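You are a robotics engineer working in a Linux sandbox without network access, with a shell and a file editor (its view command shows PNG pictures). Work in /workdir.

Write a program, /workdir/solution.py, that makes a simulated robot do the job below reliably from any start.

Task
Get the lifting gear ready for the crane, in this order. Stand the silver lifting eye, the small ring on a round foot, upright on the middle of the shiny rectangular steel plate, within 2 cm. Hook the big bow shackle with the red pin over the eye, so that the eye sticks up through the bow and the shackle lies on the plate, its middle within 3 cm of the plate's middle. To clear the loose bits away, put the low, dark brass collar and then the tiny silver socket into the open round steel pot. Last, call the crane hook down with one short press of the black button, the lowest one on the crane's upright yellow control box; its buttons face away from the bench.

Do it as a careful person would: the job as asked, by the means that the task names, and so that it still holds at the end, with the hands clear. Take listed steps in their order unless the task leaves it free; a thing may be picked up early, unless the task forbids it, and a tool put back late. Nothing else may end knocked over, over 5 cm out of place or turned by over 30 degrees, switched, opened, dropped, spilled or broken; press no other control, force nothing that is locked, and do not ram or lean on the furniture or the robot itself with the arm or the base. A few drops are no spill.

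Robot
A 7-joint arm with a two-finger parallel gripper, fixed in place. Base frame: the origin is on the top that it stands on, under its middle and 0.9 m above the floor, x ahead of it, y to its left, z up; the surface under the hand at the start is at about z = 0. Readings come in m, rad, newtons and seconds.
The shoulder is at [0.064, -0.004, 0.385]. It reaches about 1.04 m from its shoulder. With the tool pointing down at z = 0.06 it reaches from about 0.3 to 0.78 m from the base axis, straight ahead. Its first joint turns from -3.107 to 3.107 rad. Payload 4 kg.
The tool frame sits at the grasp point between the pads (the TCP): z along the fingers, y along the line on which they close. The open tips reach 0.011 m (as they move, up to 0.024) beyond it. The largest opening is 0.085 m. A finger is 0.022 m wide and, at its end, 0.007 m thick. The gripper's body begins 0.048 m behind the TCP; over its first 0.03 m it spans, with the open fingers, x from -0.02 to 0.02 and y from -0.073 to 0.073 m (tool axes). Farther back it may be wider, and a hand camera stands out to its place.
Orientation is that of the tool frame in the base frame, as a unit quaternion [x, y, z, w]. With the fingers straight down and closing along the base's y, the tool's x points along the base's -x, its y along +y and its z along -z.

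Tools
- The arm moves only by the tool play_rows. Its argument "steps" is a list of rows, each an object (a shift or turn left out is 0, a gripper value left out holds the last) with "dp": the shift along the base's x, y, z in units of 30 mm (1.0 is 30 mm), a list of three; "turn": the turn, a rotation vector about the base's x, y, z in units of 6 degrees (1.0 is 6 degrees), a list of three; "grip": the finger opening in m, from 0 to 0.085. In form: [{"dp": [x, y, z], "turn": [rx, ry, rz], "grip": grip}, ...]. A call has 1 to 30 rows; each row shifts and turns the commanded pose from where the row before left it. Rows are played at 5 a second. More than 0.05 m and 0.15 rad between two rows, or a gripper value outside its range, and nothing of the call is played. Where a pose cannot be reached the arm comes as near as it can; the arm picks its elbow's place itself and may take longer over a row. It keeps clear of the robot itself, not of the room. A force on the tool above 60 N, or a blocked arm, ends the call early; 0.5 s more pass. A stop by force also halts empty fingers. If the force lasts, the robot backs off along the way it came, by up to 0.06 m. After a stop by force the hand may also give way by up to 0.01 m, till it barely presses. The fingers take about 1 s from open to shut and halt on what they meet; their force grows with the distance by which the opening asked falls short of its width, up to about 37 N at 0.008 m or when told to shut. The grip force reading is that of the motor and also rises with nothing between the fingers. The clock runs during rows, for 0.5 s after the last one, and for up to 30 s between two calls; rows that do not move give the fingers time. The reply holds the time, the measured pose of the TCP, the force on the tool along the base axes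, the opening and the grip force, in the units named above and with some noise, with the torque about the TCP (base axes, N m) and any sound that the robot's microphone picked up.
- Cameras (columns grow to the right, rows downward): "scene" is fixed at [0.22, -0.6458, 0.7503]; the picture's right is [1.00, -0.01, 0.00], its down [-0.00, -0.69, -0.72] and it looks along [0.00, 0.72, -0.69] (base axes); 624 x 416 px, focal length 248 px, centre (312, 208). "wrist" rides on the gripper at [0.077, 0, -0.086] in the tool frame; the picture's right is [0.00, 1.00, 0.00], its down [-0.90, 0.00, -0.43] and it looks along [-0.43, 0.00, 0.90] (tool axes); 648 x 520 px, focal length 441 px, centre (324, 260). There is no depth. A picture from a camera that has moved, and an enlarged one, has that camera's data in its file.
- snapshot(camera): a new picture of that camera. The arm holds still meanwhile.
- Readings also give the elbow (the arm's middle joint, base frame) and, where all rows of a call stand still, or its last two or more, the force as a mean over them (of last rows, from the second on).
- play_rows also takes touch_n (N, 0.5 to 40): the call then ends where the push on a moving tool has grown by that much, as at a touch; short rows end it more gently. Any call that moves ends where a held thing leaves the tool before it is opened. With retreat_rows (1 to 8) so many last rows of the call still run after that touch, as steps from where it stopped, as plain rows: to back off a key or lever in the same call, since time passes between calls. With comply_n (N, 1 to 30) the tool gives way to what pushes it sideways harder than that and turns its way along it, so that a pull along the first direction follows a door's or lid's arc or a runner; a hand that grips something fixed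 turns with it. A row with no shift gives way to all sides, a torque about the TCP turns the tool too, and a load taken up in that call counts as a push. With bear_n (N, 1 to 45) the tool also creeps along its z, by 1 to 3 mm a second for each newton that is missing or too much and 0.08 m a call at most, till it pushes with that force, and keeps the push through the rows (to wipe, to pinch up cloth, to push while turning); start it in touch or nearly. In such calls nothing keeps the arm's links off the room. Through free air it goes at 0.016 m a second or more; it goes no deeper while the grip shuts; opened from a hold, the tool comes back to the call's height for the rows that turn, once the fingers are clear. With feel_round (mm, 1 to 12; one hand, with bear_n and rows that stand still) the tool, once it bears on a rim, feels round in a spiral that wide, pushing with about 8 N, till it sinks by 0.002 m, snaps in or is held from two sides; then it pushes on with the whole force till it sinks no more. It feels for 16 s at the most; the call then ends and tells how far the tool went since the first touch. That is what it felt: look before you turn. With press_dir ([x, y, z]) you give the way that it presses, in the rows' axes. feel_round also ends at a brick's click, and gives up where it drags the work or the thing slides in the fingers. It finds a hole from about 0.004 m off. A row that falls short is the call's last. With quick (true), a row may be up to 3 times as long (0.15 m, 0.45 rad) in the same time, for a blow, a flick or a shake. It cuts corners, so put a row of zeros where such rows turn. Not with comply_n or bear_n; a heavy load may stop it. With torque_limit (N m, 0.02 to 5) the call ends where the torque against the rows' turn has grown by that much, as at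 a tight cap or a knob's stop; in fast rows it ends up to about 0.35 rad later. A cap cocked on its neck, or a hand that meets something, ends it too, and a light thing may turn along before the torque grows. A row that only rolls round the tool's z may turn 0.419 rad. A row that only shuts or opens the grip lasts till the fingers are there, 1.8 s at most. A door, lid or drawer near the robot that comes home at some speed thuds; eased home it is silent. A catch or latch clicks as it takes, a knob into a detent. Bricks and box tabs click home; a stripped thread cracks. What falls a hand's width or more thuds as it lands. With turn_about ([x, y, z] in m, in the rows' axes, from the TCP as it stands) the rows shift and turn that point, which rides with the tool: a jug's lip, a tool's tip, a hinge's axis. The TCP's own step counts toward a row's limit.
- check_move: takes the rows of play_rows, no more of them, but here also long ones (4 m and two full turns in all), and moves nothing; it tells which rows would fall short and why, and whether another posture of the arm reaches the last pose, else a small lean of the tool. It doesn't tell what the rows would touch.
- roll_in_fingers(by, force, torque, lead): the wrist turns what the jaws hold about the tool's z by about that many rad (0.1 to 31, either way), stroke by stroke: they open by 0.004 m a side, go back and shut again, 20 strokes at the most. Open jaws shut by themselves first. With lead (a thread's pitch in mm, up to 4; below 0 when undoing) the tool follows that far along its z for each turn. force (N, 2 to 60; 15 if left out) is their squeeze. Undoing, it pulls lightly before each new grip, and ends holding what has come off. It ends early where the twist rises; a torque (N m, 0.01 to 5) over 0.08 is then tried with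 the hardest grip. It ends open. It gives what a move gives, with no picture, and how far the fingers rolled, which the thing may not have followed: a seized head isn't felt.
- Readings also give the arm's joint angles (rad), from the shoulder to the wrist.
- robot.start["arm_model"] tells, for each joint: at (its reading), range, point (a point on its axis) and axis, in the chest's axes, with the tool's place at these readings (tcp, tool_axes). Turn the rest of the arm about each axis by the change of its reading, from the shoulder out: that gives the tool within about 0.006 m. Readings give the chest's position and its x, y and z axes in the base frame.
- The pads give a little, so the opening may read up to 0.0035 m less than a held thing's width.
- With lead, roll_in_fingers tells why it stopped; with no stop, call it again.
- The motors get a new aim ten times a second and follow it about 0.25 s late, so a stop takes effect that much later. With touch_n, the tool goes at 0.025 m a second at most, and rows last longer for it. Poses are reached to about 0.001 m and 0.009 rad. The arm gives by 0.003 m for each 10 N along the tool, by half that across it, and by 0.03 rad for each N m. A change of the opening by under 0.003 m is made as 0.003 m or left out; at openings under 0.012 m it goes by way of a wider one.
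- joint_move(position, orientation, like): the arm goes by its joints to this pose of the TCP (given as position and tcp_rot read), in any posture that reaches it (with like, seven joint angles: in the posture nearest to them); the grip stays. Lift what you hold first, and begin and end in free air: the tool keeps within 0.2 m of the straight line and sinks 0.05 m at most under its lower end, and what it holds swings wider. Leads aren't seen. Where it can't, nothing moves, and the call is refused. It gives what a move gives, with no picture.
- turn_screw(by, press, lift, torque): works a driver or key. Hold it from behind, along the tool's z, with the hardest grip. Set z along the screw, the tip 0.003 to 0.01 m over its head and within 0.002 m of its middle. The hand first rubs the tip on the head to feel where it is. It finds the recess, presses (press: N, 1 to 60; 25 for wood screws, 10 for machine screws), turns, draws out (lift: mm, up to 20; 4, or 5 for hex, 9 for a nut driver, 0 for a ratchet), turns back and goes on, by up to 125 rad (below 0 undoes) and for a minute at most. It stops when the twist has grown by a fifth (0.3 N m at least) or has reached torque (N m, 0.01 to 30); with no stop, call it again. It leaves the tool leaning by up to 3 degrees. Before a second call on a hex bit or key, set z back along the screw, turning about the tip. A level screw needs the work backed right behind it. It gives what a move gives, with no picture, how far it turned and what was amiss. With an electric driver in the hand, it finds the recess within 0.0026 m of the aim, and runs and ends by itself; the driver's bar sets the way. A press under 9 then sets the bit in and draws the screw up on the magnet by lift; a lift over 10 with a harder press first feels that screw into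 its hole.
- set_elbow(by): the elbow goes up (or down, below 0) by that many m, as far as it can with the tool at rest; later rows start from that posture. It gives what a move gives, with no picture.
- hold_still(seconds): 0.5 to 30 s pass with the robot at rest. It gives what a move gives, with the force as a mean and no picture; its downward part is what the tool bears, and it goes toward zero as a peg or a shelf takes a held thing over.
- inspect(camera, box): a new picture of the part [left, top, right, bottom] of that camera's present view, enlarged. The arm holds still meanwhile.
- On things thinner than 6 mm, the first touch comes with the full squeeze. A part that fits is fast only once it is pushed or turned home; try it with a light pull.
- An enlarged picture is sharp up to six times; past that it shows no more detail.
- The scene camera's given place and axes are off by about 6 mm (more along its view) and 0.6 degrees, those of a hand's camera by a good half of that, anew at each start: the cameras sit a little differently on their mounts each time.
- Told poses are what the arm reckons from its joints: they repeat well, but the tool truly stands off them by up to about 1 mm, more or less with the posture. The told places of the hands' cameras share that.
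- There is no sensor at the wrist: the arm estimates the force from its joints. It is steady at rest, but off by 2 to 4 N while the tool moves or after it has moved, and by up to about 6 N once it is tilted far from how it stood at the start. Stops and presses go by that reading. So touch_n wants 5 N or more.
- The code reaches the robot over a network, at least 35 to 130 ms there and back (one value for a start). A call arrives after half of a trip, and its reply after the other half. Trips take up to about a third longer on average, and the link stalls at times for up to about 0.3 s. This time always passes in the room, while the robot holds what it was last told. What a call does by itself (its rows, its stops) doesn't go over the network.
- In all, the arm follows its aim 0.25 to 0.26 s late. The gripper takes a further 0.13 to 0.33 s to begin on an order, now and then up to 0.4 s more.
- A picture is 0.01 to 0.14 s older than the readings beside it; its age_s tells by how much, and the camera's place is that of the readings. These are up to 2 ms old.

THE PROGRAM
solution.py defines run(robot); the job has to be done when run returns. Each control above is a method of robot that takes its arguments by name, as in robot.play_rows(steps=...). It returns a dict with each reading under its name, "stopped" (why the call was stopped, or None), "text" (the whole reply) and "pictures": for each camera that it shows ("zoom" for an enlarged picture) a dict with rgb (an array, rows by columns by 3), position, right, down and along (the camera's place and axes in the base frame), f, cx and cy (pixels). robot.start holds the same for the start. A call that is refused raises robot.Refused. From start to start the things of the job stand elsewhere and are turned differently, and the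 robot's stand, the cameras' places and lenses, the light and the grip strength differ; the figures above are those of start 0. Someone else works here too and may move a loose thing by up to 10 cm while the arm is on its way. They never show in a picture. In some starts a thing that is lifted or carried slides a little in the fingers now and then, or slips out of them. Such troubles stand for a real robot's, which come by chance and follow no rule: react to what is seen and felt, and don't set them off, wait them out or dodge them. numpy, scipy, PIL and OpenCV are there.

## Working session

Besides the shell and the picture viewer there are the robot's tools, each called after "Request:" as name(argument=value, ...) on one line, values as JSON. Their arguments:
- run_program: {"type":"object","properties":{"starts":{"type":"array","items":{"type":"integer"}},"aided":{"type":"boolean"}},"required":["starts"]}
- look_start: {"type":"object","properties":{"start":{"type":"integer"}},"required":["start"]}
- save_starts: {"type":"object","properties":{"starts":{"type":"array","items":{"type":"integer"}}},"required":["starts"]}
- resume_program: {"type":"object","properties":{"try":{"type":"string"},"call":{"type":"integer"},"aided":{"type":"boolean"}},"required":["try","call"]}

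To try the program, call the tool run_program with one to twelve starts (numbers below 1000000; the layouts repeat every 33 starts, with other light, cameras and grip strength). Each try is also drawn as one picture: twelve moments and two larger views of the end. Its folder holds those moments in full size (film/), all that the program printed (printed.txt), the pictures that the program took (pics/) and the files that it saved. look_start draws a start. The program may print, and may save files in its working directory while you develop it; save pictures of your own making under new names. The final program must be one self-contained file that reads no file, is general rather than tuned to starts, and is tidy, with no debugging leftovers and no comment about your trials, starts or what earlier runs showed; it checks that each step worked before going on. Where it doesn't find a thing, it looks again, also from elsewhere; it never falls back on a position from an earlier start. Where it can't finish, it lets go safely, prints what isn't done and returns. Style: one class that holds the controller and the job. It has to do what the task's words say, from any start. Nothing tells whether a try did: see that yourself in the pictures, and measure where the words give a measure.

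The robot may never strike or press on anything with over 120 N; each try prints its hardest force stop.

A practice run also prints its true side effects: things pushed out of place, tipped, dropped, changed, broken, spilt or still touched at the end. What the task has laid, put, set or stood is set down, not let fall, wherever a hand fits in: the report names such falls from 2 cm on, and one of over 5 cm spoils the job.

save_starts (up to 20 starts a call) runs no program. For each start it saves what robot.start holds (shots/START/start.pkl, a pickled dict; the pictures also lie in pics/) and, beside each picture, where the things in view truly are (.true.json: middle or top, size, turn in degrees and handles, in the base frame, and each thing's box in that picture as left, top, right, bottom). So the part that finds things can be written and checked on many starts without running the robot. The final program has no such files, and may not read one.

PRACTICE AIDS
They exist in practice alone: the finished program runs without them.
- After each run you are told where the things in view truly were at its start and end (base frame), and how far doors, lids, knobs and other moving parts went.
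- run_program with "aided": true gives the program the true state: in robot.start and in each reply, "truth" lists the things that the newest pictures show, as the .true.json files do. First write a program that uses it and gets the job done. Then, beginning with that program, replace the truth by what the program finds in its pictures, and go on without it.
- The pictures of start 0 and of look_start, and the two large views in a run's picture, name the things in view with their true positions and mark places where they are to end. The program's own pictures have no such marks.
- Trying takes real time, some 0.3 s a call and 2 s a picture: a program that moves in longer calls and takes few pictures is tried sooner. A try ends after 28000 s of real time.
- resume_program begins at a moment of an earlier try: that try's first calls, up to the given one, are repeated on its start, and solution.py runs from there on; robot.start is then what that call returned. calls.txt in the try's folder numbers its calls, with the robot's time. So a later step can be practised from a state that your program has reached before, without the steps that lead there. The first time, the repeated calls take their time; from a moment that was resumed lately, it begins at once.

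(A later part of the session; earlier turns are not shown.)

```bash
cd /workdir && cat dev/p3_job.py
```

```text
class LiftingGearJob:
    """The controller and the job. A setback raises RuntimeError; the job then goes on from what it sees."""

    def __init__(self, robot):
        self.robot = robot
        self.reply = self.hand = None
        self.held = None
        self.things = {}
        self.last_seen = {}
        self.upset = set()
        self.box = None
        self.box_doubt = 0.0
        self.crane = dict(CRANE)
        self.hook_called = False
        self.camera_error = np.eye(4)
        self.wood = None
        self.unswept = np.ones((len(CLUTTER_PROBES),) + GROUND.shape[:2], bool)
        self.clutter = None
        told = {key: np.array(value) for key, value in robot.start['arm_model'].items()}
        self.arm = SimpleNamespace(angles=told['at'], limits=told['range'].T, points=told['point'], axes=told['axis'],
                                   hand=pose(told['tcp'], told['tool_axes'].T), chest=robot.start['chest position'])
        self.take_in(robot.start)

    # ------------------------------------------------------------ moving

    def take_in(self, reply):
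        self.reply = reply
        self.hand = pose(reply['position'], Rotation.from_quat(reply['tcp_rot']).as_matrix())

    @property
    def opening(self):
        return self.reply['opening']

    @property
    def load(self):
        """Balls around what is held, in the tool frame."""
        points = carried(self.held.frame, THINGS[self.held.name].hull) if self.held else np.zeros((0, 3))
        return np.column_stack([points, np.full(len(points), 0.002)])

    def set_fingers(self, opening):
        self.take_in(self.robot.play_rows(steps=[{'grip': float(min(opening, OPEN))}]))

    def check_hold(self):
        if self.held and (self.opening < self.held.width / 2 or 'left the tool' in (self.reply['stopped'] or '')):
            raise RuntimeError(f'the {self.held.name} slipped out of the fingers')

    def play(self, hands, **options):
        """Plays the rows that lead from the first pose through the others, till one is stopped."""
        shifts = np.diff(place_of(hands), axis=0) / ROW_SHIFT
        axes = Rotation.from_matrix(hands[:, :3, :3])
        turns = (axes[1:] * axes[:-1].inv()).as_rotvec() / ROW_TURN
        rows = [{'dp': shift.tolist(), 'turn': turn.tolist()} for shift, turn in zip(shifts, turns)]
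        for first in range(0, len(rows), ROWS_PER_CALL):
            self.take_in(self.robot.play_rows(steps=rows[first:first + ROWS_PER_CALL], **options))
            self.check_hold()
            if self.reply['stopped']:
                break

    def follow(self, hands, **options):
        """Goes through some poses; returns whether a touch ended that early. From a hindrance it backs off."""
        hands = np.concatenate([[self.hand], hands])
        self.play(hands, **options)
        stopped = self.reply['stopped']
        if not stopped and (length(place_of(self.hand) - place_of(hands[-1])) > 0.005
                            or angle_between(self.hand, hands[-1]) > 0.05):
            stopped = 'the hand fell short'
            self.play(straight(hands[-1], self.hand))
        if stopped and 'touch_n' not in options:
            reached = length(place_of(hands) - place_of(self.hand)).argmin()
            self.play(straight(self.hand, *hands[max(reached - 4, 0):max(reached, 1)][::-1]))
            raise RuntimeError(stopped)
        return bool(stopped)

    def slide(self, *goals, step=0.02, **options):
        """Moves in straight lines from goal to goal; returns whether a touch ended that early."""
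        return self.follow(straight(self.hand, *goals, step=step)[1:], **options)

    def rooms(self, points, radii, skip=()):
        """How far sets of balls keep from each known obstacle, and from the low clutter on the bench."""
        distances = [block(np.eye(4), *extents)(points) for extents in STAND]
        if self.box is not None:
            distances += [block(self.box, *extents)(points) - self.box_doubt * (name == 'box')
                          for name, extents in self.crane.items() if name not in skip]
        for name, frame in self.things.items():
            if name not in skip:
                body = THINGS[name]
                extents = body.middle[:, None] + body.size[:, None] * [-0.5, 0.5] - [[0], [0], [0.001]]
                distances.append(block(frame, *extents, body.rounding)(points))
        low = np.ones(points.shape[:-1])
        if self.clutter is not None:
            layers = joined(sample(self.clutter, (points[..., :2] - GROUND[0, 0, :2]) / CELL),
                            points[..., 2:] - CLUTTER_TOPS)
            distances, low = distances + [layers[..., -1]], layers[..., :-1].min(-1)
        return (np.array(distances) - radii).min(-1), (low - radii).min(-1)

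    def strain(self, hands, angles, places, opening, skip=(), margin=0.02):
        """For each pose: how far it is out of reach or in collision, and how crowded it is."""
        balls = np.vstack([hand_balls(opening), self.load])
        shoulder, elbow, wrist = (places[..., joint, None, :] for joint in (1, 3, 5))
        shares = np.array([[0], [0.25], [0.5], [0.75]])
        points = np.concatenate([carried(hands, balls[:, :3]), elbow + shares * (wrist - elbow),
                                 elbow + 0.7 * shares[1:] * (shoulder - elbow)], -2)
        radii = np.concatenate([balls[:, 3], np.full(7, ARM_RADIUS)])
        span = length(place_of(hands) - WRIST_TO_TCP * hands[..., :3, 2] - SHOULDER)
        allowed = np.clip(angles, self.arm.limits[0] + JOINT_MARGINS, self.arm.limits[1] - JOINT_MARGINS)
        rooms, low_room = self.rooms(points, radii, skip)
        excess = (abs(span - np.clip(span, *WRIST_SPAN)) + 0.1 * abs(angles - allowed).sum(-1)
                  + np.maximum(0.001 - (points[..., 2] - radii).min(-1), 0) + np.maximum(0.002 - rooms, 0).sum(0))
        crowding = (np.maximum(1 - rooms / margin, 0) ** 2).sum(0) + np.maximum(1 - low_room / margin, 0) ** 2
        return excess, crowding + 300 * np.maximum(0.002 - low_room, 0)

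    def present(self):
        """The hand's pose in polar form, its twist counted as the wrist is wound, and the joint angles."""
        polar, angles = to_polar(self.hand), np.array(self.reply['joint angles'])
        wound = angles[2] * np.cos(angles[3]) + angles[4] * np.cos(angles[5]) + angles[6]
        polar[3] = wound + wrapped(polar[3] - wound)
        return polar, angles

    def choose(self, hands_for, low, high, wish, opening, skip=(), margin=0.02):
        """The parameters of the best among a family of moves, or None; hands_for lists each move's poses."""
        start, start_angles = self.present()

        def rate(parameters):
            hands = hands_for(parameters)
            first = to_polar(hands[:, 0])
            way = np.concatenate([between(start, first, 10), hands], 1)
            angles, places = postures(self.arm, np.tile(start_angles, (len(hands), 1)), way)
            excess, crowding = self.strain(hands, angles[:, 10:], places[:, 10:], opening, skip, margin)
            effort = 0.25 * length((first - start) * POLAR_WEIGHTS)
            return 2000 * excess.max(-1) + crowding.max(-1) + effort + wish(parameters, hands), excess.max()

        for count in (250, 900):
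            best = search(lambda parameters: rate(parameters)[0], low, high, count)
            if rate(best[None])[1] < 0.001:
                return SimpleNamespace(parameters=best, hands=hands_for(best[None])[0])
        return None

    def route(self, goal):
        """Corners, in polar form, of a clear way to a pose; None if none is found."""
        (start, angles), end = self.present(), to_polar(goal)
        angles = angles[None]
        stuck = self.strain(self.hand[None], angles, arm_at(self.arm, angles)[0], self.opening)[0][0]

        def legs(starts, ends, angles, pardon):
            hands = between(starts, ends, 24)
            angles, places = postures(self.arm, angles, hands)
            excess, crowding = self.strain(hands, angles, places, self.opening, margin=0.04)
            burden = 1 + 6 * crowding.mean(-1)
            if self.held:
                height = carried(hands, self.load[:, :3])[..., 2].min(-1)
                burden += (6 * height + 300 * np.maximum(CARRY_HEIGHT - height, 0)).mean(-1)
            cost = (length((ends - starts) * POLAR_WEIGHTS) + 0.02) * burden
            clear = (excess.max(-1) < pardon + 0.0015) & (excess[:, -1] < 0.0015)
            return np.where(clear, cost, np.inf), angles[:, -1]

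        ways, costs, straight = start[None, None], np.zeros(1), length((end - start) * POLAR_WEIGHTS)
        best, least = [start, end], legs(start[None], end[None], angles, stuck)[0][0]
        for corners in range(12):
            if least < (2 * straight + 0.4 * corners if corners else 1.3 * straight + 0.05):
                break
            parents = RANDOM.integers(len(ways), size=160)
            last = ways[parents, -1]
            scatter = RANDOM.normal(size=last.shape) * RANDOM.uniform(0.2, 1, (len(last), 1)) ** 2
            fresh = last + RANDOM.uniform(0, 1, (len(last), 1)) * (end - last) + scatter * POLAR_SCATTER
            if corners or not np.isfinite(least):
                fresh[::2, 1:] = RANDOM.uniform(*TUCKED, (len(last) // 2, 5))
                fresh[::2, 0] += RANDOM.normal(size=len(last) // 2) * 0.3
            cost, reached = legs(last, fresh, angles[parents], stuck if ways.shape[1] == 1 else 0)
            keep = np.isfinite(cost)
            if keep.any():
                ways = np.concatenate([ways[parents], fresh[:, None]], 1)[keep]
                costs, angles = (costs[parents] + cost)[keep], reached[keep]
                totals = costs + legs(ways[:, -1], end[None], angles, 0)[0]
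                if totals.min() < least:
                    best, least = [*ways[totals.argmin()], end], totals.min()
        return best if np.isfinite(least) else None

    def travel(self, goal):
        """Goes to a pose through free air; tells whether there was a way."""
        corners = self.route(goal)
        if corners is None:
            return False
        hands = np.concatenate([[self.hand]] + [between(*leg, 200) for leg in zip(corners, corners[1:])])
        axes = Rotation.from_matrix(hands[:, :3, :3])
        shift, turn = (0.02, 0.09) if self.held else (0.035, 0.125)
        covered = np.cumsum(np.maximum(length(np.diff(place_of(hands), axis=0)) / shift,
                                       (axes[1:] * axes[:-1].inv()).magnitude() / turn))
        paces = np.concatenate([[0.4], np.ones(int(covered[-1]) + 1), [0.4]]).cumsum()
        self.follow(hands[1:][np.searchsorted(covered, paces / paces[-1] * covered[-1] - 1e-9)])
        return True

    def begin(self, move, purpose):
        """Goes to the first pose of a chosen move."""
        if move is None or not self.travel(move.hands[0]):
            raise RuntimeError(f'there is no clear way to {purpose}')

    # ------------------------------------------------------------ looking

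    def take_picture(self, camera='wrist', part=None):
        """A new picture, or an enlarged part of one, with the robot's own fingers marked as hiding it."""
        reply = self.robot.inspect(camera=camera, box=part) if part else self.robot.snapshot(camera=camera)
        correction = self.hand @ self.camera_error @ np.linalg.inv(self.hand) if camera == 'wrist' else np.eye(4)
        picture = picture_from(reply['pictures']['zoom' if part else camera], correction)
        picture.camera = camera
        if self.wood is not None:
            for finger in np.swapaxes(hand_balls(self.opening)[:32].reshape(2, 2, 8, 4), 0, 1):
                for link in (finger[:, :3], finger[:, 2:5], finger[:, 4:]):
                    cover(picture, self.hand, link.reshape(-1, 4) + [0, 0, 0, 0.001])
        return picture

    def enlarged(self, picture, body, frame):
        pixels = pixels_of(picture, carried(frame, body.hull))
        share = max(1.3 * (np.ptp(pixels, axis=0) / picture.size).max() + 0.06, 1 / 6)
        if share > 0.6:
            return picture
        half = share * picture.size / 2
        middle = np.clip((pixels.min(0) + pixels.max(0)) / 2, half, picture.size - half)
        return self.take_picture(picture.camera, [int(edge) for edge in (*(middle - half), *(middle + half))])

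    def view(self, spot, distance, sight=-UP):
        """Brings the hand's camera to look at a spot, as nearly along sight as is safe; tells if it did."""
        ray = CAMERA_AXES @ unit(np.array([0, -0.1, 1]))

        def hands_for(parameters):
            axes = hand_axes(*parameters.T[:3])
            return pose(spot - (axes @ (CAMERA_PLACE + parameters[:, 3:] * ray)[..., None])[..., 0], axes)[:, None]

        def wish(parameters, hands):
            return (4 * (1 - hands[:, 0, :3, :3] @ ray @ sight) + abs(parameters[:, 3] / distance - 1)
                    + 0.2 * (parameters[:, 1:3] ** 2).sum(-1))

        move = self.choose(hands_for, [-4, -1.1, -1.1, 0.8 * distance], [4, 1.1, 1.1, 1.5 * distance],
                           wish, self.opening, margin=0.05)
        return move is not None and self.travel(move.hands[0])

    def on_bench(self, places):
        return carried(np.linalg.inv(self.box), places)[..., 1] > BENCH_EDGE

    def floor_at(self, places, name):
        """The height of what the named thing would lie on at each place."""
        heights = np.zeros(places.shape[:-1])
        if name != 'plate' and 'plate' in self.things:
            local = abs(carried(np.linalg.inv(self.things['plate']), places))
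            heights = heights + PLATE_TOP * (local < THINGS['plate'].size / 2)[..., :2].all(-1)
        if name != 'pot' and 'pot' in self.things:
            heights = heights + POT_FLOOR * (length((places - place_of(self.things['pot']))[..., :2]) < 0.04)
        return heights

    def bare_in(self, picture, wood, names):
        """Where a picture shows the bench's wood or one of the named things."""
        bare = stuffs(picture, wood)['wood']
        for name in names:
            body, frame = THINGS[name], self.things[name]
            if sample(picture.clear, pixels_of(picture, carried(frame, body.hull))).any():
                bare[silhouette(picture, body, frame, 0.007) & (picture.clear > 0)] = 1
        if self.held:
            bare[silhouette(picture, THINGS[self.held.name], self.hand @ self.held.frame, 0.005)] = 0
        return bare

    def sweep(self, picture, bare, slack=0.0):
        """Notes as free the space through which a picture shows bare ground; wide clutter counts as tall."""
        for layer, height in zip(self.unswept, CLUTTER_PROBES):
            layer &= ~shrunk(sample(bare, pixels_of(picture, GROUND + height * UP)) > 0.5, slack / CELL)
        open_bench = self.on_bench(GROUND - 0.02 * self.box[:3, 1]) & (block(np.eye(4), *STAND[0])(GROUND) > 0.07)
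        layers = list(np.logical_and.accumulate(self.unswept) & open_bench)
        layers = [np.uint8(layer) for layer in layers + [shrunk(layers[-1], 0.045 / CELL)]]
        self.clutter = np.dstack([np.clip(cv2.distanceTransform(1 - layer, cv2.DIST_L2, 3) - cv2.distanceTransform(
            layer, cv2.DIST_L2, 3), -4, 100) * CELL for layer in layers])

    def screens(self, name):
        """The meshes of things that may hide part of the named one."""
        frames = {**self.things, **({self.held.name: self.hand @ self.held.frame} if self.held else {})}
        return [carried(frame, THINGS[other].mesh) for other, frame in frames.items() if other not in (name, 'plate')]

    def confirm(self, picture, name, guess, turn=0.15):
        """Fits a thing closely near a guessed pose, and notes it if it is there; one that was handled may lean."""
        body = THINGS[name]
        if sample(picture.clear, pixels_of(picture, carried(guess, body.hull))).mean() < 0.15:
            return False
        close, turn = self.enlarged(picture, body, guess), turn * (rest_of(body, guess).period > 0)
        settings = dict(coarse=0.3 * body.step, fine=0.1 * body.step, screens=self.screens(name))
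        frame, score = fit([close], body, guess, (0.008, 0.008, 0, 0, 0, turn), **settings)
        if name in self.upset and score < 0.65:
            tilted, better = fit([close], body, frame, (0.008, 0.008, 0.008, 0.25, 0.25, turn), **settings)
            frame, score = (tilted, better - 0.08) if better - 0.08 > score else (frame, score)
        if score < PASS_MARK or not looks_right(close, self.wood, body, frame):
            return False
        if name not in self.things or gap(self.things[name], frame) > 0.012:
            bare = self.bare_in(close, self.wood, set(self.things) - {name})
            if score < body.mark or leak(close, bare, body, frame) > LEAK_LIMIT:
                return False
        self.things[name] = frame
        return True

    def candidates(self, picture, name):
        """Poses at which a picture may show a thing, the likeliest first; one that was handled may lie on its side."""
        body, masks = THINGS[name], stuffs(picture, self.wood)
        axis = np.arange(-0.95, 0.95, body.step)
        places = np.stack(np.meshgrid(axis, axis, [0.0]), -1).reshape(-1, 3)
        places = places[self.on_bench(places) & (length(places) < 0.95)]
        places[:, 2] = self.floor_at(places, name)
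        window = int(0.7 * body.size.max() * picture.focus / picture.place[2]) + 1
        unlike_wood = cv2.blur(masks['dark'] + masks['steel'], (window, window))
        places = places[sample(unlike_wood, pixels_of(picture, places + 0.7 * body.size[2] * UP)) > 0.04]
        bare, guesses = self.bare_in(picture, self.wood, set(self.things) - {name}), []
        for lying in body.rests if name in self.upset else body.rests[:1]:
            play = (body.step, body.step, 0, 0, 0, 4 * body.step / body.size.max() * (lying.period > 0))
            guesses += [fit([picture], body, guess, play, 0.4 * body.step, 0.001, screens=self.screens(name))
                        for guess in scan(picture, bare, body, lying, places)]
        return [frame for frame, score in sorted(guesses, key=lambda guess: -guess[1])
                if score > 0.35 and looks_right(picture, self.wood, body, frame)
                and leak(picture, bare, body, frame) < 2 * LEAK_LIMIT]

    def see(self, *names, picture=None):
        """Looks for things from where the hand is, first where they were; returns those that it found."""
        picture = picture or self.take_picture()
        found = [name for name in names
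                 if (name in self.things and self.confirm(picture, name, self.things[name]))
                 or any(self.confirm(picture, name, guess, 0.4) for guess in self.candidates(picture, name)[:3])]
        self.sweep(picture, self.bare_in(picture, self.wood, self.things))
        return found

    def seek(self, names, around):
        """Looks over the bench, outward from a place and then again from nearer, till the things are found."""
        cells = GROUND[::5, ::5].reshape(-1, 3)
        cells = cells[self.on_bench(cells) & (abs(length(cells) - 0.55) < 0.35)]
        for distance, views in ((0.45, 10), (0.33, 16)):
            unseen = cells[np.argsort(length(cells - around))]
            for _ in range(views):
                missing = [name for name in names if name not in self.things]
                if not missing or not len(unseen):
                    break
                nearest = length(unseen - unseen[0])
                shown = nearest < 0.1 * distance
                if self.view(unseen[nearest < 0.45 * distance].mean(0), distance):
                    picture = self.take_picture()
                    self.see(*missing, picture=picture)
                    inner = np.uint8(shrunk(np.pad(picture.clear[1:-1, 1:-1], 1), 45))
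                    shown |= sample(inner, pixels_of(picture, unseen + 0.03 * UP)) > 0
                unseen = unseen[~shown]
            self.upset |= set(names) - set(self.things)
        for name in names:
            if name not in self.things:
                raise RuntimeError(f'the {name} is not to be seen')

    def forget(self, name):
        self.last_seen[name] = place_of(self.things.pop(name))

    def look_at(self, name, *others):
        """Finds a thing's pose from close above, seeking it where it has gone; others near it are checked too."""
        for _ in range(4):
            if name not in self.things:
                self.seek([name], self.last_seen.get(name, place_of(self.hand)))
            before, others = self.things[name], [other for other in others if other in self.things]
            self.view(carried(before, THINGS[name].middle), 0.2 + 0.7 * max(THINGS[name].size.max(), 0.1))
            found = self.see(name, *others)
            if name not in found:
                self.forget(name)
            elif gap(before, self.things[name]) < 0.03:
                return found
        raise RuntimeError(f'the {name} could not be made out')

    def sight_box(self, picture, doubt):
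        """Corrects the control box's frame from a picture; tells whether the box was made out."""
        play = doubt, doubt, 0, 0, 0, 0.04 * (picture.camera == 'wrist')
        frame, score = fit([self.enlarged(picture, BOX, self.box)], BOX, self.box, play, 0.002 + doubt / 12, 0.0012)
        if score > 0.4:
            self.box = frame
        return score > 0.4

    def get_bearings(self):
        """Draws the hand in, calibrates its camera on the pads, and finds the crane's box and the bench."""
        self.set_fingers(OPEN)
        picture = self.take_picture()
        pads, score = fit([picture], PADS, self.hand, (0.014, 0.014, 0.014, 0.004, 0.004, 0.01), 0.001, 0.0003,
                          picture.axes)
        if score > 0.5:
            self.camera_error = np.linalg.inv(pads) @ self.hand
        scenes = [self.take_picture('scene')]
        for azimuth in (to_polar(self.hand)[0], 0, 0.8, -0.8):
            now = to_polar(self.hand)
            self.slide(*between(now, np.array([azimuth, 0.3, 0.29, *now[3:]]), 8), touch_n=15)
            scenes.append(self.take_picture('scene'))
            self.box = box_in(scenes[-1])
            if self.box is not None and self.sight_box(scenes[-1], 0.05):
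                break
        else:
            raise RuntimeError('the control box is not to be seen')
        for scene in scenes:
            self.sweep(scene, self.bare_in(scene, wood_colour(scene), ()), 0.025)
        self.box_doubt = 0.05
        ahead = SHOULDER * [1, 1, 0] + 0.4 * self.box[:3, 0]
        self.view(ahead, 0.45)
        self.wood = wood_colour(self.take_picture())
        for turn in (0, 0.4, -0.4):
            middle = carried(self.box, BOX.middle + 0.05 * UP)
            if (self.view(middle, 0.4, unit(level(bearing(middle) + turn) - 0.6 * UP))
                    and self.sight_box(self.take_picture(), 0.06)):
                self.box_doubt = 0.0
                break
        self.seek(list(THINGS), ahead)
```

```bash
cd /workdir && cat dev/p4_steps.py
```

```text
    # ------------------------------------------------------------ taking and setting down

    def plan_grasp(self, name, grips):
        """The pose to look from, the poses on the way in and the grasp itself, by one of the grips."""
        frame, first = self.things[name], grips[0]
        base = frame @ np.linalg.inv(rest_of(THINGS[name], frame).frame)
        aim = -frame[:3, 2] if name in ('eye', 'shackle') else -UP
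        tips, floor = hand_balls(first.width)[:32:8], self.floor_at(place_of(base), name)
        spots, sides = np.array([each.spot for each in grips]), np.array([each.side for each in grips])

        def hands_for(parameters):
            which = parameters[:, 3].astype(int)
            axes = hand_axes(sides[which] + parameters[:, 0], parameters[:, 1], parameters[:, 2])
            grasp = base @ pose(spots[which] - axes[..., 2] * (tip_depth(first.width) - first.depth), axes)
            lowest = (carried(grasp, tips[:, :3])[..., 2] - tips[:, 3]).min(-1, keepdims=True)
            grasp = shifted(grasp, np.maximum(floor + 0.002 - lowest, 0) * UP)
            return np.stack([shifted(grasp, (0.7 * UP - 0.3 * grasp[:, :3, 2]) * rise)
                             for rise in (0.095, 0.05, 0.02, 0)], 1)

        def wish(parameters, hands):
            slant = np.arccos(np.clip(hands[:, -1, :3, 2] @ aim, -1, 1))
            return 2 * (slant / first.lean) ** 2 + 100 * parameters[:, 2] ** 2 + 100 * (
                first.twist < 1) * parameters[:, 0] ** 2

        play = np.array([first.twist, first.lean, 0.05])
        skip = [name] + [other for other in ('eye', 'shackle')
                         if other in self.things and gap(self.things[other], frame) < 0.03]
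        return self.choose(hands_for, [*-play, 0], [*play, len(grips) - 1e-6], wish, first.opening, skip)

    def close_in(self, name, grips):
        """Brings the open fingers just over a thing; returns the grip and its poses, or None if the thing moved."""
        planned_for = self.things[name]
        move = self.plan_grasp(name, grips)
        self.begin(move, f'take the {name}')
        chosen, hands = grips[int(move.parameters[3])], move.hands
        for stage in (0, 1):
            if not self.see(name):
                self.look_at(name)
                return None
            if gap(planned_for, self.things[name]) > 0.006 or angle_between(planned_for, self.things[name]) > 0.15:
                return None
            hands = self.things[name] @ np.linalg.inv(planned_for) @ move.hands
            if stage == 0:
                self.set_fingers(chosen.opening)
                self.slide(hands[1])
        return chosen, hands

    def grasp(self, name, grips=None):
        """Closes the fingers on a thing, after a last look at it; returns the poses of the way back."""
        for _ in range(5):
            self.set_fingers(OPEN)
            ready = self.close_in(name, grips or rest_of(THINGS[name], self.things[name]).grips)
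            if ready:
                break
        else:
            raise RuntimeError(f'the {name} does not keep still')
        frame, (chosen, (over, near, _, closed)) = self.things[name], ready
        waist = -0.008 * frame[:3, 0] * (chosen.width > 0.07)
        self.upset.add(name)
        self.slide(shifted(near, waist), shifted(closed, waist), closed, touch_n=10)
        if length(place_of(self.hand) - place_of(closed)) < 0.004:
            self.set_fingers(0)
        if abs(self.opening - chosen.width) > 0.005:
            self.set_fingers(chosen.opening)
            self.slide(shifted(near, waist), over)
            raise RuntimeError(f'the fingers missed the {name}')
        self.held = SimpleNamespace(name=name, frame=np.linalg.inv(self.hand) @ frame, width=self.opening)
        self.forget(name)
        return near, over

    def pick(self, name):
        self.slide(*self.grasp(name), step=0.012)
        self.inspect_load()

    def inspect_load(self):
        """Finds how the load sits in the fingers now."""
        self.check_hold()
        body, frame = THINGS[self.held.name], self.hand @ self.held.frame
        close = self.enlarged(self.take_picture(), body, frame)
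        (_, before), (frame, score) = (
            fit([close], body, frame, play, 0.35 * body.step, 0.1 * body.step, self.hand[:3, :3])
            for play in ((0.001, 0.0005, 0.001, 0, 0, 0), (0.008, 0.0005, 0.012, 0, 0.35, 0)))
        if score > max(PASS_MARK, before + 0.08):
            self.held.frame = np.linalg.inv(self.hand) @ frame

    def settled(self):
        """The load's pose in the hand once it rests: the heavy shackle then swings level between the pads."""
        if self.held.name != 'shackle':
            return self.held.frame
        return about(SHACKLE_PIVOT, [0, np.arcsin(self.held.frame[2, 0]), 0]) @ self.held.frame

    def bring(self, target, plan):
        """Carries the load over its target, till a look from there bears the plan out; returns its poses."""
        for _ in range(5):
            planned_for, held = self.things[target], self.settled()
            move = plan()
            self.begin(move, f'bring the {self.held.name} to the {target}')
            self.inspect_load()
            if not self.see(target):
                self.look_at(target)
                self.begin(move, f'bring the {self.held.name} to the {target}')
            if gap(planned_for, self.things[target]) < 0.008 and angle_between(held, self.settled()) < 0.1:
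                return self.corrected(move.hands, target, planned_for, held)
        raise RuntimeError(f'the {target} does not keep still')

    def corrected(self, hands, target, planned_for, held):
        """Planned poses, shifted by what the target and the load in the fingers have moved since."""
        slid = hands[-1, :3, :3] @ (place_of(self.settled()) - place_of(held))
        return shifted(hands, (place_of(self.things[target]) - place_of(planned_for)) * [1, 1, 0] - slid)

    def plan_setting(self, goals, play, rise, wish, skip=(), spot=np.zeros(3)):
        """Poses over one of the goals for the load, which may be turned about a spot; the last is 1 cm over it."""
        in_hand = np.linalg.inv(self.settled())

        def hands_for(parameters):
            turn = about(spot, parameters[:, 2:3] * UP) @ about(spot, parameters[:, :3] * [1, 1, 0])
            there = goals[parameters[:, 3].astype(int)] @ turn @ in_hand
            return np.stack([shifted(there, height * UP) for height in (rise, rise / 2, 0.01)], 1)

        return self.choose(hands_for, [*-np.array(play), 0], [*play, len(goals) - 1e-6],
                           lambda parameters, hands: wish(parameters), min(self.opening + 0.025, OPEN), skip)

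    def lower(self, last):
        """Lowers the load from the last planned pose till it rests; returns how much too high it did."""
        force = 15 if self.held.name == 'shackle' else 7
        if not self.slide(last, step=0.008, touch_n=force):
            self.slide(shifted(last, -0.018 * UP), step=0.002, touch_n=force)
        return self.hand[2, 3] - last[2, 3] + 0.01

    def let_go(self, spare, *way_out):
        """Opens the fingers by spare and leaves; the load is noted as lying where it was let go."""
        name, frame = self.held.name, self.hand @ self.settled()
        self.held = None
        self.things[name] = laid(THINGS[name], frame, self.floor_at(place_of(frame), name))
        self.set_fingers(self.opening + spare)
        self.slide(*way_out)

    def put_aside(self):
        """Sets the load down on a free part of the bench."""
        name = self.held.name
        places = GROUND[::6, ::6].reshape(-1, 3)
        places = places[self.on_bench(places - 0.08 * self.box[:3, 1])]
        distances = length(places - place_of(self.hand))
        places, distances = places[np.argsort(distances)[:200]], np.sort(distances)[:200]
        below = laid(THINGS[name], self.hand @ self.settled(), 0)
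        goals = shifted(below, places - place_of(below) * [1, 1, 0])
        move = self.plan_setting(goals, (0.01, 0.01, 0.01), 0.08,
                                 lambda parameters: 3 * distances[parameters[:, 3].astype(int)])
        self.begin(move, f'set the {name} down')
        self.lower(move.hands[-1])
        self.let_go(0.025, move.hands[0])

    def recover(self):
        """Empties the hand after a setback, and raises it."""
        self.take_in(self.robot.hold_still(seconds=1))
        if self.held and self.opening > self.held.width / 2:
            self.slide(shifted(self.hand, max(0.13 - self.hand[2, 3], 0) * UP), step=0.012)
            self.put_aside()
        elif self.held:
            self.last_seen[self.held.name], self.held = place_of(self.hand), None
            self.slide(shifted(self.hand, max(0.13 - self.hand[2, 3], 0) * UP))

    # ------------------------------------------------------------ the steps of the job

    def eye_stands(self):
        eye, plate = self.things.get('eye'), self.things.get('plate')
        return eye is not None and plate is not None and eye[2, 2] > 0.97 and gap(eye, plate) < 0.016

    def stand_eye(self):
        self.look_at('plate')
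        if 'shackle' in self.things and gap(self.things['shackle'], self.things['plate']) < 0.09:
            self.pick('shackle')
            self.put_aside()
        self.look_at('eye')
        self.pick('eye')

        def wish(parameters):
            return 40 * (parameters[:, :2] ** 2).sum(-1) + 3 * parameters[:, 2] ** 2 + 5 * (abs(parameters[:, 2]) > 0.3)

        hands = self.bring('plate', lambda: self.plan_setting(
            self.things['plate'] @ upright([0, 0, PLATE_TOP], [0, np.pi]), (0.45, 0.45, 1.6), 0.07, wish))
        self.lower(hands[-1])
        self.let_go(0.03, hands[0])
        self.set_fingers(OPEN)
        self.look_at('eye', 'plate')

    def shackle_hooked(self):
        if not self.eye_stands() or 'shackle' not in self.things:
            return False
        shackle = self.things['shackle']
        eye = carried(np.linalg.inv(shackle), place_of(self.things['eye']))
        return length(eye - EYE_IN_BOW) < 0.015 and shackle[2, 2] > 0.99 and gap(shackle, self.things['plate']) < 0.028

    def draw_out_shackle(self):
        """Slides the shackle along the bench to where there is room for the hand around it."""
        proper = THINGS['shackle'].rests[0].grips[0]
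        way_back, balls = self.grasp('shackle', DRAG_GRIPS), hand_balls(OPEN)
        frame, start = self.hand @ self.held.frame, self.hand
        around = carried(frame @ pose(proper.spot, hand_axes(0, 0, 0)), balls[:, :3])

        def motions(parameters):
            return shifted(about(place_of(frame), parameters[:, 2:] * UP), parameters * [1, 1, 0])

        def hands_for(parameters):
            return np.stack([shifted(motions(share * parameters) @ start, 0.006 * UP)
                             for share in (0.25, 0.5, 0.75, 1)], 1)

        def wish(parameters, hands):
            rooms, low_room = self.rooms(carried(motions(parameters), around), balls[:, 3])
            return (300 * np.maximum(0.025 - rooms.min(0), 0) + 200 * np.maximum(0.01 - low_room, 0)
                    + 10 * length(parameters[:, :2]) + parameters[:, 2] ** 2)

        move = self.choose(hands_for, [-0.16, -0.16, -0.8], [0.16, 0.16, 0.8], wish, self.opening)
        if move is not None:
            self.slide(*shifted(move.hands, -0.005 * UP), step=0.008, touch_n=25)
        self.let_go(0.02, *(self.hand @ np.linalg.inv(start) @ np.array(way_back)))
        self.set_fingers(OPEN)

    def hook_shackle(self):
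        if abs(wrapped(yaw_of(self.things['eye']) - yaw_of(self.things['plate']), np.pi)) > 0.45:
            return self.stand_eye()
        self.look_at('shackle')
        if self.plan_grasp('shackle', THINGS['shackle'].rests[0].grips) is None:
            return self.draw_out_shackle()
        self.pick('shackle')

        def plan():
            eye = self.things['eye']
            if not self.eye_stands():
                raise RuntimeError('the eye no longer stands on the plate')
            goals = upright(place_of(eye), yaw_of(eye) + np.array([0, np.pi])) @ pose(-EYE_IN_BOW)
            return self.plan_setting(goals, (0.03, 0.1, 0.25), 0.1, lambda parameters: parameters[:, :3] ** 2 @ [200, 60, 10],
                                     ['plate', 'eye'], EYE_IN_BOW)

        hands = self.bring('eye', plan)
        for _ in range(3):
            self.slide(shifted(hands[-1], 0.06 * UP), step=0.01)
            planned_for, held = self.things['eye'], self.settled()
            self.inspect_load()
            if self.confirm(self.take_picture(), 'eye', planned_for):
                hands = self.corrected(hands, 'eye', planned_for, held)
            self.slide(shifted(hands[-1], 0.06 * UP))
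            if self.lower(hands[-1]) < 0.006:
                break
        else:
            raise RuntimeError('the shackle does not go down over the eye')
        self.let_go(OPEN, hands[0])
        self.check_plate()

    def check_plate(self):
        if 'eye' not in self.look_at('shackle', 'eye', 'plate'):
            self.look_at('eye', 'plate')

    def in_pot(self, name):
        return name in self.things and 'pot' in self.things and gap(self.things[name], self.things['pot']) < 0.04

    def plan_release(self):
        """Poses on the way into the pot, ending where the load is as low as the hand can bring it."""
        middle, opening, load = place_of(self.things['pot']), self.opening + 0.006, self.load
        balls = np.vstack([hand_balls(opening), load])
        centre = carried(self.held.frame, THINGS[self.held.name].middle)
        inside = [name for name in ('collar', 'socket') if self.in_pot(name)]

        def hands_for(parameters):
            axes = hand_axes(*parameters.T[:3])
            there = pose(middle + parameters[:, 3:] - axes @ centre, axes)
            return np.stack([shifted(there, UP * up - axes[..., 2] * out)
                             for out, up in ((0.06, 0.06), (0.06, 0), (0.03, 0), (0.012, 0), (0, 0))], 1)

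        def wish(parameters, hands):
            points = carried(hands, balls[:, :3]) - middle
            section, wall = np.stack([length(points[..., :2]) - 0.034, points[..., 2]], -1), np.array([0.013, 0.078])
            nearest = np.clip(section @ wall / (wall @ wall), 0, 1)[..., None] * wall
            room = (length(section - nearest) - 0.003 - balls[:, 3]).min((1, 2))
            fall = points[:, -1, -len(load):, 2].min(-1) - POT_FLOOR
            cost = 3000 * np.maximum(0.002 - room, 0) + 150 * abs(fall) + 0.5 * (parameters[:, 1:3] ** 2).sum(-1)
            for name in inside:
                cost += 80 * np.maximum(0.03 - length((middle - place_of(self.things[name]))[:2] + parameters[:, 3:5]), 0)
            return cost

        return self.choose(hands_for, [-4, -0.7, -0.7, -0.02, -0.02, 0.015], [4, 0.7, 0.7, 0.02, 0.02, 0.06],
                           wish, opening, ['pot'] + inside)

    def put_in_pot(self, name):
        self.look_at('pot')
        self.look_at(name)
        self.pick(name)
        hands = self.bring('pot', self.plan_release)
        self.slide(hands[1], step=0.012)
        self.slide(hands[-1], step=0.005, touch_n=6)
        if place_of(self.hand @ self.held.frame)[2] > 0.06:
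            raise RuntimeError(f'the {name} does not go into the pot')
        self.let_go(0.006, hands[1], hands[0])
        self.set_fingers(OPEN)
        self.look_at('pot', name)

    def plan_press(self):
        """Poses from which the corner of the shut fingers comes straight onto the black button."""
        inward, spot = self.box[:3, 1], carried(self.box, BUTTON)

        def hands_for(parameters):
            axes = hand_axes(*parameters.T)
            corner = np.clip(3 * inward @ axes, -1, 1) * [0.009, 0.005, 0] + [0, 0, 0.0225]
            touching = pose(spot - (axes @ corner[..., None])[..., 0], axes)
            return np.stack([shifted(touching, -inward * out - axes[..., 2] * back)
                             for out, back in ((0.05, 0.06), (0.01, 0), (-0.003, 0))], 1)

        def wish(parameters, hands):
            return -3 * hands[:, 0, :3, 2] @ inward + 0.3 * hands[:, 0, :3, 0] @ inward

        side = bearing(-inward)
        return self.choose(hands_for, [side - 2, -1.3, -1.3], [side + 2, 1.3, 1.3], wish, 0, ['button', 'box'])

    def call_hook(self):
        self.look_at('plate')
        self.check_plate()
        if not self.shackle_hooked():
            return
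        for outward in (0.5, 0.9, 0.2):
            sight = self.box[:3, :3] @ unit(np.array([1, outward, -0.4]))
            if self.view(carried(self.box, BUTTON + 0.03 * UP), 0.25, sight):
                picture = self.take_picture()
                if self.sight_box(picture, 0.01) and sample(stuffs(picture, self.wood)['dark'], pixels_of(
                        picture, carried(self.box, BUTTON + [0, 0.002, 0]))) > 0.5:
                    break
        else:
            raise RuntimeError('the black button is not to be seen')
        self.set_fingers(0)
        self.crane['hook'] = LOWERED_HOOK
        move, inward = self.plan_press(), self.box[:3, 1]
        self.begin(move, 'press the black button')
        self.slide(move.hands[1], step=0.012)
        depths = np.array([0, 0.005, 0.01, 0.015, 0.02, 0.005, -0.005])
        self.play(shifted(self.hand, depths[:, None] * inward), touch_n=15, retreat_rows=2)
        self.hook_called = 'click' in str(self.reply.get('heard'))
        self.slide(move.hands[0])

    def steps(self):
        """The steps in their order: what each is called, whether it is done, and how it is done."""
        return [('stand the eye on the plate', self.eye_stands(), self.stand_eye),
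                ('hook the shackle over the eye', self.shackle_hooked(), self.hook_shackle),
                ('put the collar into the pot', self.in_pot('collar'), lambda: self.put_in_pot('collar')),
                ('put the socket into the pot', self.in_pot('socket'), lambda: self.put_in_pot('socket')),
                ('call the hook down', self.hook_called, self.call_hook)]

    def run(self):
        setback = None
        for _ in range(ROUNDS):
            left = [do for _, done, do in self.steps() if not done]
            try:
                if setback:
                    self.recover()
                    setback = None
                elif not left:
                    return
                elif self.wood is None:
                    self.get_bearings()
                else:
                    left[0]()
            except (RuntimeError, self.robot.Refused) as reason:
                setback = reason
        print('Not done:', '; '.join(title for title, done, _ in self.steps() if not done), f'({setback})')
```

```bash
cd /workdir && cat dev/wrap.py && cat an.py && cat rl.py && cat kin.py && cat disc.py
```

```text
import pickle, time, traceback
NOTES = open('notes.txt', 'w')
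NAMES = {'plate': 'jig plate', 'eye': 'lifting eye', 'shackle': 'big bow shackle', 'pot': 'oil pot', 'collar': 'brass collar', 'socket': 'socket'}
LAST = {}
_fit, _looks, _leak = fit, looks_right, leak
def leak(*a):
    LAST['leak'] = r = _leak(*a); return r
def fit(*a, **k):
    LAST['fit'] = r = _fit(*a, **k); LAST.setdefault('fits', []).append(r); return r
def looks_right(*a):
    LAST['looks'] = r = _looks(*a); return r
def mm(v): return np.round(np.asarray(v) * 1000).astype(int).tolist()
class Recorder:
    def __init__(s, robot):
        s.robot, s.start, s.Refused, s.calls, s.truth, s.job = robot, robot.start, robot.Refused, [], {}, None
        s.keep(robot.start, 'start', {})
    def keep(s, r, name, k):
        c = dict(r); c['pictures'] = {n: {a: b for a, b in p.items() if a != 'rgb'} for n, p in (r.get('pictures') or {}).items()}
        j = s.job
        state = j and dict(hand=j.hand, opening=j.opening, things=dict(j.things), box=j.box, camera_error=j.camera_error, wood=j.wood, held=j.held and dict(vars(j.held)))
        s.calls.append((name, k, c, state))
        for t in r.get('truth') or []:
            o = s.truth.get(t['name'])
            if j and o and t['name'] in NAMES.values() and not (j.held and NAMES[j.held.name] == t['name']) and np.linalg.norm(np.array(o['centre']) - t['centre']) > 0.012:
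                j.note('MOVED', t['name'], mm(o['centre']), mm(t['centre']), t.get('yaw'), t.get('tilt'))
            s.truth[t['name']] = t
        if j and r.get('heard'): j.note('heard', r['heard'])
        if j and r.get('stopped'): j.note('stopped', r['stopped'][:50], np.round(r['force'], 1).tolist())
    def __getattr__(s, name):
        def call(**k):
            try: r = getattr(s.robot, name)(**k)
            except s.Refused as e:
                s.job.note('REFUSED', name, e); s.calls.append((name, k, None, None)); raise
            s.keep(r, name, k); return r
        return call
class Logged(LiftingGearJob):
    def __init__(s, robot):
        super().__init__(robot); robot.job = s; s.t0 = time.process_time()
    def note(s, *a):
        print('%3d t%.0f c%.0f' % (len(s.robot.calls) - 1, s.reply['time'], time.process_time() - s.t0), *a, file=NOTES, flush=True)
    def err(s, name, frame):
        t = s.robot.truth.get(NAMES[name])
        if not t: return 'at %s yaw %.0f tilt %.0f' % (mm(place_of(frame)), np.degrees(yaw_of(frame)), np.degrees(np.arccos(min(1, frame[2, 2]))))
        h = {'plate': 0.01, 'eye': 0.031, 'shackle': 0.014, 'pot': 0.04, 'collar': 0.01, 'socket': 0.014}[name]
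        c = carried(frame, [-0.0075 * 0 * (name == 'shackle'), 0, h]); per = THINGS[name].rests[0].period
        return 'err %s yaw %.0f tilt %.0f/%s' % (mm(c - t['centre']), np.degrees(wrapped(yaw_of(frame) - np.radians(t['yaw']), per)) if per else 0, np.degrees(np.arccos(min(1, frame[2, 2]))), t.get('tilt'))
    def confirm(s, picture, name, guess, *a):
        LAST.clear(); r = super().confirm(picture, name, guess, *a)
        if 'fit' in LAST:
            f = s.things[name] if r else LAST['fits'][0][0]
            s.note('  confirm', name, r, '/'.join('%.2f' % x[1] for x in LAST['fits']), '' if LAST.get('looks', True) else 'LOOKS', 'leak %.2f' % LAST['leak'] if 'leak' in LAST else '', s.err(name, f))
        else: s.note('  confirm', name, 'hidden')
        return r
    def sight_box(s, picture, doubt):
        r = super().sight_box(picture, doubt); f, sc = LAST['fit']
        t = s.robot.truth.get('crane hoist down button'); k = s.robot.truth.get('big bow shackle')
        s.note('  box', picture.camera, r, '%.2f' % sc, mm(place_of(f)), '%.1f' % np.degrees(yaw_of(f)), 'err', t and mm((carried(f, [0, 0, 0.16]) - t['centre']) @ f[:3, :3]))
        return r
    def inspect_load(s):
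        LAST.clear(); super().inspect_load()
        s.note('  load', s.held.name, '/'.join('%.2f' % x[1] for x in LAST['fits']), mm(place_of(s.held.frame)), s.err(s.held.name, s.hand @ s.held.frame), 'op', s.opening)
    def choose(s, *a, **k):
        r = super().choose(*a, **k); who = traceback.extract_stack()[-2].name
        if r is None: s.note('  NO PLAN', who)
        elif who != 'view': s.note('  plan', who, np.round(r.parameters, 2).tolist())
        return r
    def travel(s, goal):
        r = super().travel(goal); e = length(place_of(s.hand) - place_of(goal))
        if not r or e > 0.004: s.note('  TRAVEL', r, 'off', mm(e), np.round(to_polar(goal), 2).tolist(), np.round(s.reply['joint angles'], 1).tolist())
        return r
    def lower(s, last):
        r = super().lower(last); s.note('  lowered', mm(r), np.round(s.reply['force'], 1).tolist()); return r
def _logged(name):
    def method(s, *a, **k):
        s.note(name, *[x for x in a if isinstance(x, (str, list)) and len(str(x)) < 70])
        try: return getattr(LiftingGearJob, name)(s, *a, **k)
        except RuntimeError as e:
            if not getattr(e, 'told', 0): s.note('SETBACK', e); e.told = 1
            raise
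    setattr(Logged, name, method)
for _n in 'get_bearings seek look_at grasp bring let_go put_aside recover stand_eye draw_out_shackle hook_shackle put_in_pot call_hook'.split(): _logged(_n)
def run(robot):
    rec = Recorder(robot); job = Logged(rec)
    try: job.run()
    except Exception:
        job.note(traceback.format_exc()); raise
    finally:
        job.note('END', [d for _, d, _ in job.steps()])
        pickle.dump(rec.calls, open('log.pkl', 'wb'))
"""Prints the unusual lines of the runs' notes."""
import sys,re,glob
for d in sorted(sum([glob.glob(f'runs/{a}*') for a in sys.argv[1:]],[]),key=lambda s:(s.split('_')[0],int(s.split('start')[1]))):
    L=open(d+'/notes.txt').read().split('\n'); out=[]
    for l in L:
        m=re.search(r'err \[(.*?)\]',l); big=m and max(abs(int(x)) for x in m.group(1).split(','))>4
        if re.search('SETBACK|NO PLAN|TRAVEL|REFUSED|Error|seek \[\'\w+\'\]|draw_out|put_aside|hidden|END',l) or ('MOVED' in l and not re.search(r'(collar|socket).*, (1\d|2\d)\] ',l.split(']',1)[-1] and l) ) or ('stopped' in l and 'changed by' not in l) or ('False' in l and not big) or ('False' not in l and big):
            out.append(re.sub(r' c\d+ +',' ',l).replace('np.','').replace('True_','T').strip()[:130])
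    print('==',d[5:]); 
    if len(out)>26: out=out[:22]+['...%d more'%(len(out)-25)]+out[-3:]
    print('\n'.join(out))
"""Helpers to load a logged run."""
import pickle,glob,numpy as np,cv2,os
import core as S
from mont import mont
def load(d):
    d=glob.glob(f'runs/{d}*')[0] if not os.path.isdir(d) else d
    calls=pickle.load(open(d+'/log.pkl','rb')); return d,calls
def told(d,calls,i,cam=None):
    name,k,r,st=calls[i]; cam=cam or list(r['pictures'])[0]
    files=[f for f in sorted(glob.glob(f'{d}/pics/*.png')) if '/000_' not in f]; ids=[j for j,c in enumerate(calls) if j and c[2] and c[2]['pictures']]
    p=dict(r['pictures'][cam]); p['rgb']=cv2.imread(files[ids.index(i)] if i else f'{d}/pics/000_{cam}.png')[:,:,::-1].copy(); return p
def pic(d,calls,i):
    name,k,r,st=calls[i]; t=told(d,calls,i)
    corr=st['hand']@st['camera_error']@np.linalg.inv(st['hand']) if k['camera']=='wrist' else np.eye(4)
    p=S.picture_from(t,corr); p.rgb=t['rgb']; p.camera=k['camera']; return p
def draw(im,p,body,frame,col=(0,0,255)):
    pts,_,_=S.outline(p,body,frame)
    for q in S.pixels_of(p,S.carried(frame,pts)): cv2.circle(im,(int(round(q[0])),int(round(q[1]))),1,col,-1)
def show(d,calls,ids,cols=3,scale=1,things=True,out='view/m.png'):
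    ims=[]
    for i in ids:
        p=pic(d,calls,i); im=p.rgb[:,:,::-1].copy(); st=calls[min(i+1,len(calls)-1)][3] or calls[i][3]
        if things:
            for n,f in st['things'].items(): draw(im,p,S.THINGS[n],f)
            if st['held']: draw(im,p,S.THINGS[st['held']['name']],st['hand']@st['held']['frame'],(0,255,0))
            if st['box'] is not None: draw(im,p,S.BOX,st['box'],(255,0,0))
        cv2.putText(im,str(i),(5,25),0,0.8,(0,255,255),2); ims.append(cv2.resize(im,None,fx=scale,fy=scale,interpolation=cv2.INTER_AREA))
    cv2.imwrite(out,mont(ims,cols))
if __name__=='__main__':
    import sys
    d,c=load(sys.argv[1]); ids=[int(a) for a in sys.argv[2:] if a.isdigit()]
    show(d,c,ids,cols=min(len(ids),3) if len(ids)!=4 else 2,scale=1 if len(ids)<=4 else 0.7,things='raw' not in sys.argv)
"""Kinematic mock: runs the job with the truth in place of vision."""
import sys,pickle,time,traceback,numpy as np,cv2
from types import SimpleNamespace
from scipy.spatial.transform import Rotation
import core as S, boxtruth as B
NAMES = {'plate': 'jig plate', 'eye': 'lifting eye', 'shackle': 'big bow shackle', 'pot': 'oil pot', 'collar': 'brass collar', 'socket': 'socket'}
def world(i):
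    T={}
    for j in B.IDS:
        if j%33==i%33: T.update(B.truth(j))
    W={n:S.upright(np.array(T[m]['centre'])*[1,1,0],np.radians(T[m]['yaw'])) for n,m in NAMES.items() if m in T}
    o,a=B.box(i)
    return W,S.upright(o,a)
class Robot:
    class Refused(Exception): pass
    def __init__(s,i):
        s.start=pickle.load(open(f'shots/{i}/start.pkl','rb')); s.r=dict(s.start); s.rows=0; s.width=None
    def play_rows(s,steps,**k):
        h=s.job.hand; H=[]
        for r in steps:
            assert S.length(np.array(r.get('dp',[0,0,0.])))*0.03<=0.05 and S.length(np.array(r.get('turn',[0,0,0.])))*np.radians(6)<=0.15,r
            h=S.pose(S.place_of(h)+np.array(r.get('dp',[0,0,0]))*0.03,S.rotation(np.array(r.get('turn',[0,0,0]))*np.radians(6))@h[:3,:3]); H.append(h)
            if 'grip' in r: s.r['opening']=max(r['grip'],s.width or 0) if r['grip']==0 else r['grip']
        s.rows+=len(steps)+3
        a,p=S.postures(s.job.arm,np.array(s.r['joint angles'])[None],np.array(H+H[-1:])[None])
        s.r=dict(s.r,position=S.place_of(h),tcp_rot=Rotation.from_matrix(h[:3,:3]).as_quat(),**{'joint angles':a[0,-1]},heard='click',stopped=None)
        return s.r
    def hold_still(s,seconds): return s.r
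class Job(S.LiftingGearJob):
    def setup(s,i):
        s.W,s.B=world(i); s.robot.job=s; s.notes=[]
    def get_bearings(s):
        s.set_fingers(S.OPEN); s.box=s.B; s.wood=1; s.things=dict(s.W)
        blocks=[S.block(s.box,(0.14,0.4),(0.44,0.77),(-1,1)),S.block(s.box,(-0.03,0.05),(0.73,0.81),(-1,1))]
        d=np.minimum(*[b(S.GROUND) for b in blocks]); tall=S.block(s.box,(0.185,0.355),(0.485,0.725),(-1,1))(S.GROUND)
        s.clutter=np.float32(np.dstack([d,d,d,tall]))
        s.draw_in()
    def draw_in(s):
        drawn_in=S.to_polar(s.hand); drawn_in[1:3]=0.3,0.29
        H=S.between(S.to_polar(s.hand),drawn_in,8); a,p=S.postures(s.arm,np.array(s.reply['joint angles'])[None],H[None])
        e,c=s.strain(H,a[0],p[0],S.OPEN)
        if e.max()>0 or c.max()>0: s.notes.append('DRAW-IN %.3f %.2f'%(e.max(),c.max()))
        s.slide(*H,step=0.035)
    def take_picture(s,*a): return None
    def see(s,*names,picture=None):
        for n in names: s.things[n]=s.W[n]
        return list(names)
    def seek(s,names,around): s.see(*names)
    def confirm(s,*a): return True
    def inspect_load(s): pass
    def grasp(s,name,grips=None):
        s.robot.width=(grips or S.rest_of(S.THINGS[name],s.W[name]).grips)[0].width
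        try: return super().grasp(name,grips)
        finally: s.robot.width=None
    def lower(s,last): s.slide(S.shifted(last,-0.01*S.UP)); return 0
    def let_go(s,*a):
        n=s.held.name; super().let_go(*a); s.W[n]=s.things[n]
    def choose(s,*a,**k):
        r=super().choose(*a,**k); who=traceback.extract_stack()[-2].name
        if r is None: s.notes.append('no '+who)
        return r
    def route(s,g):
        r=super().route(g)
        if r is None: s.notes.append('no route '+'/'.join(f.name for f in traceback.extract_stack()[-4:-2]))
        return r
    def call_hook(s):
        sight=s.box[:3,:3]@S.unit(np.array([1,0.5,-0.4]))
        s.view(S.carried(s.box,S.BUTTON+0.03*S.UP),0.25,sight)
        s.set_fingers(0); s.crane['hook']=S.LOWERED_HOOK; m=s.plan_press(); s.begin(m,'press'); s.hook_called=True
    def draw_out_shackle(s): s.notes.append('DRAG'); super().draw_out_shackle()
    def recover(s): s.notes.append('recover'); super().recover()
if __name__=='__main__':
    for i in map(int,sys.argv[1:]):
        j=Job(Robot(i)); j.setup(i); t=time.process_time()
        if len(j.W)<6: print(i,'lacks',set(NAMES)-set(j.W)); continue
        j.run(); print(i,'cpu %.0f'%(time.process_time()-t),'t %.0f'%(j.robot.rows/5),j.notes[:12],flush=True)
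"""Offline: stage-one discovery on the wide wrist pictures of logged aided runs."""
import sys,time
from rl import *
from types import SimpleNamespace as NS
NAMES = {'plate': 'jig plate', 'eye': 'lifting eye', 'shackle': 'big bow shackle', 'pot': 'oil pot', 'collar': 'brass collar', 'socket': 'socket'}
class Stub:
    def __init__(s,d,c): s.d,s.c,s.i=d,c,0; s.start=c[0][2]
    def snapshot(s,camera): return {'pictures':{camera:told(s.d,s.c,s.i)}}
    def inspect(s,camera,box): return {'pictures':{'zoom':told(s.d,s.c,s.i)}}
def job_at(d,c,i):
    r=Stub(d,c); r.i=i; j=S.LiftingGearJob(r); st=c[i][3]
    j.hand=st['hand']; j.reply=dict(j.reply,opening=st['opening']); j.things=dict(st['things']); j.box=st['box']; j.camera_error=st['camera_error']; j.wood=st['wood']; j.held=st['held'] and NS(**st['held'])
    return j
def truth_at(c,i):
    T={}
    for k in list(range(len(c)-1,i,-1))+list(range(i+1)):
        for t in (c[k][2] or {}).get('truth') or []: T[t['name']]=t
    return T
if __name__=='__main__':
  for run in sys.argv[2:]:
    d,c=load(run); last=None
    for i,(name,k,r,st) in enumerate(c):
        if name!='snapshot' or k['camera']!='wrist' or st['wood'] is None or st['held'] or st['hand'][2,3]<0.2: continue
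        j=job_at(d,c,i); p=j.take_picture(); T=truth_at(c,i); j.things={}
        if sys.argv[1]=='upset': j.upset={'eye','socket','collar'}
        out=[]
        for n in S.THINGS:
            if NAMES[n] not in T: continue
            ctr=np.array(T[NAMES[n]]['centre']); b=S.THINGS[n]
            tf=S.upright(ctr-[0,0,b.size[2]/2],np.radians(T[NAMES[n]]['yaw']))
            vis=S.sample(p.clear,S.pixels_of(p,S.carried(tf,b.hull))).mean()
            C=j.candidates(p,n); bare=j.bare_in(p,j.wood,())
            s=''.join('T' if S.length((S.carried(f,b.middle)-ctr)[:2])<0.015 else 'f' for f in C)
            if 'f' in s or (vis>0.9 and 'T' not in s): out.append('%s(%.1f):%s'%(n,vis,s)+''.join(' [%s %.2f]'%(np.round(S.carried(np.linalg.inv(j.box),S.place_of(f))[:2],2),S.leak(p,bare,b,f)) for f,x in zip(C[:2],s) if x=='f'))
        print(run,i,*out,flush=True)
```

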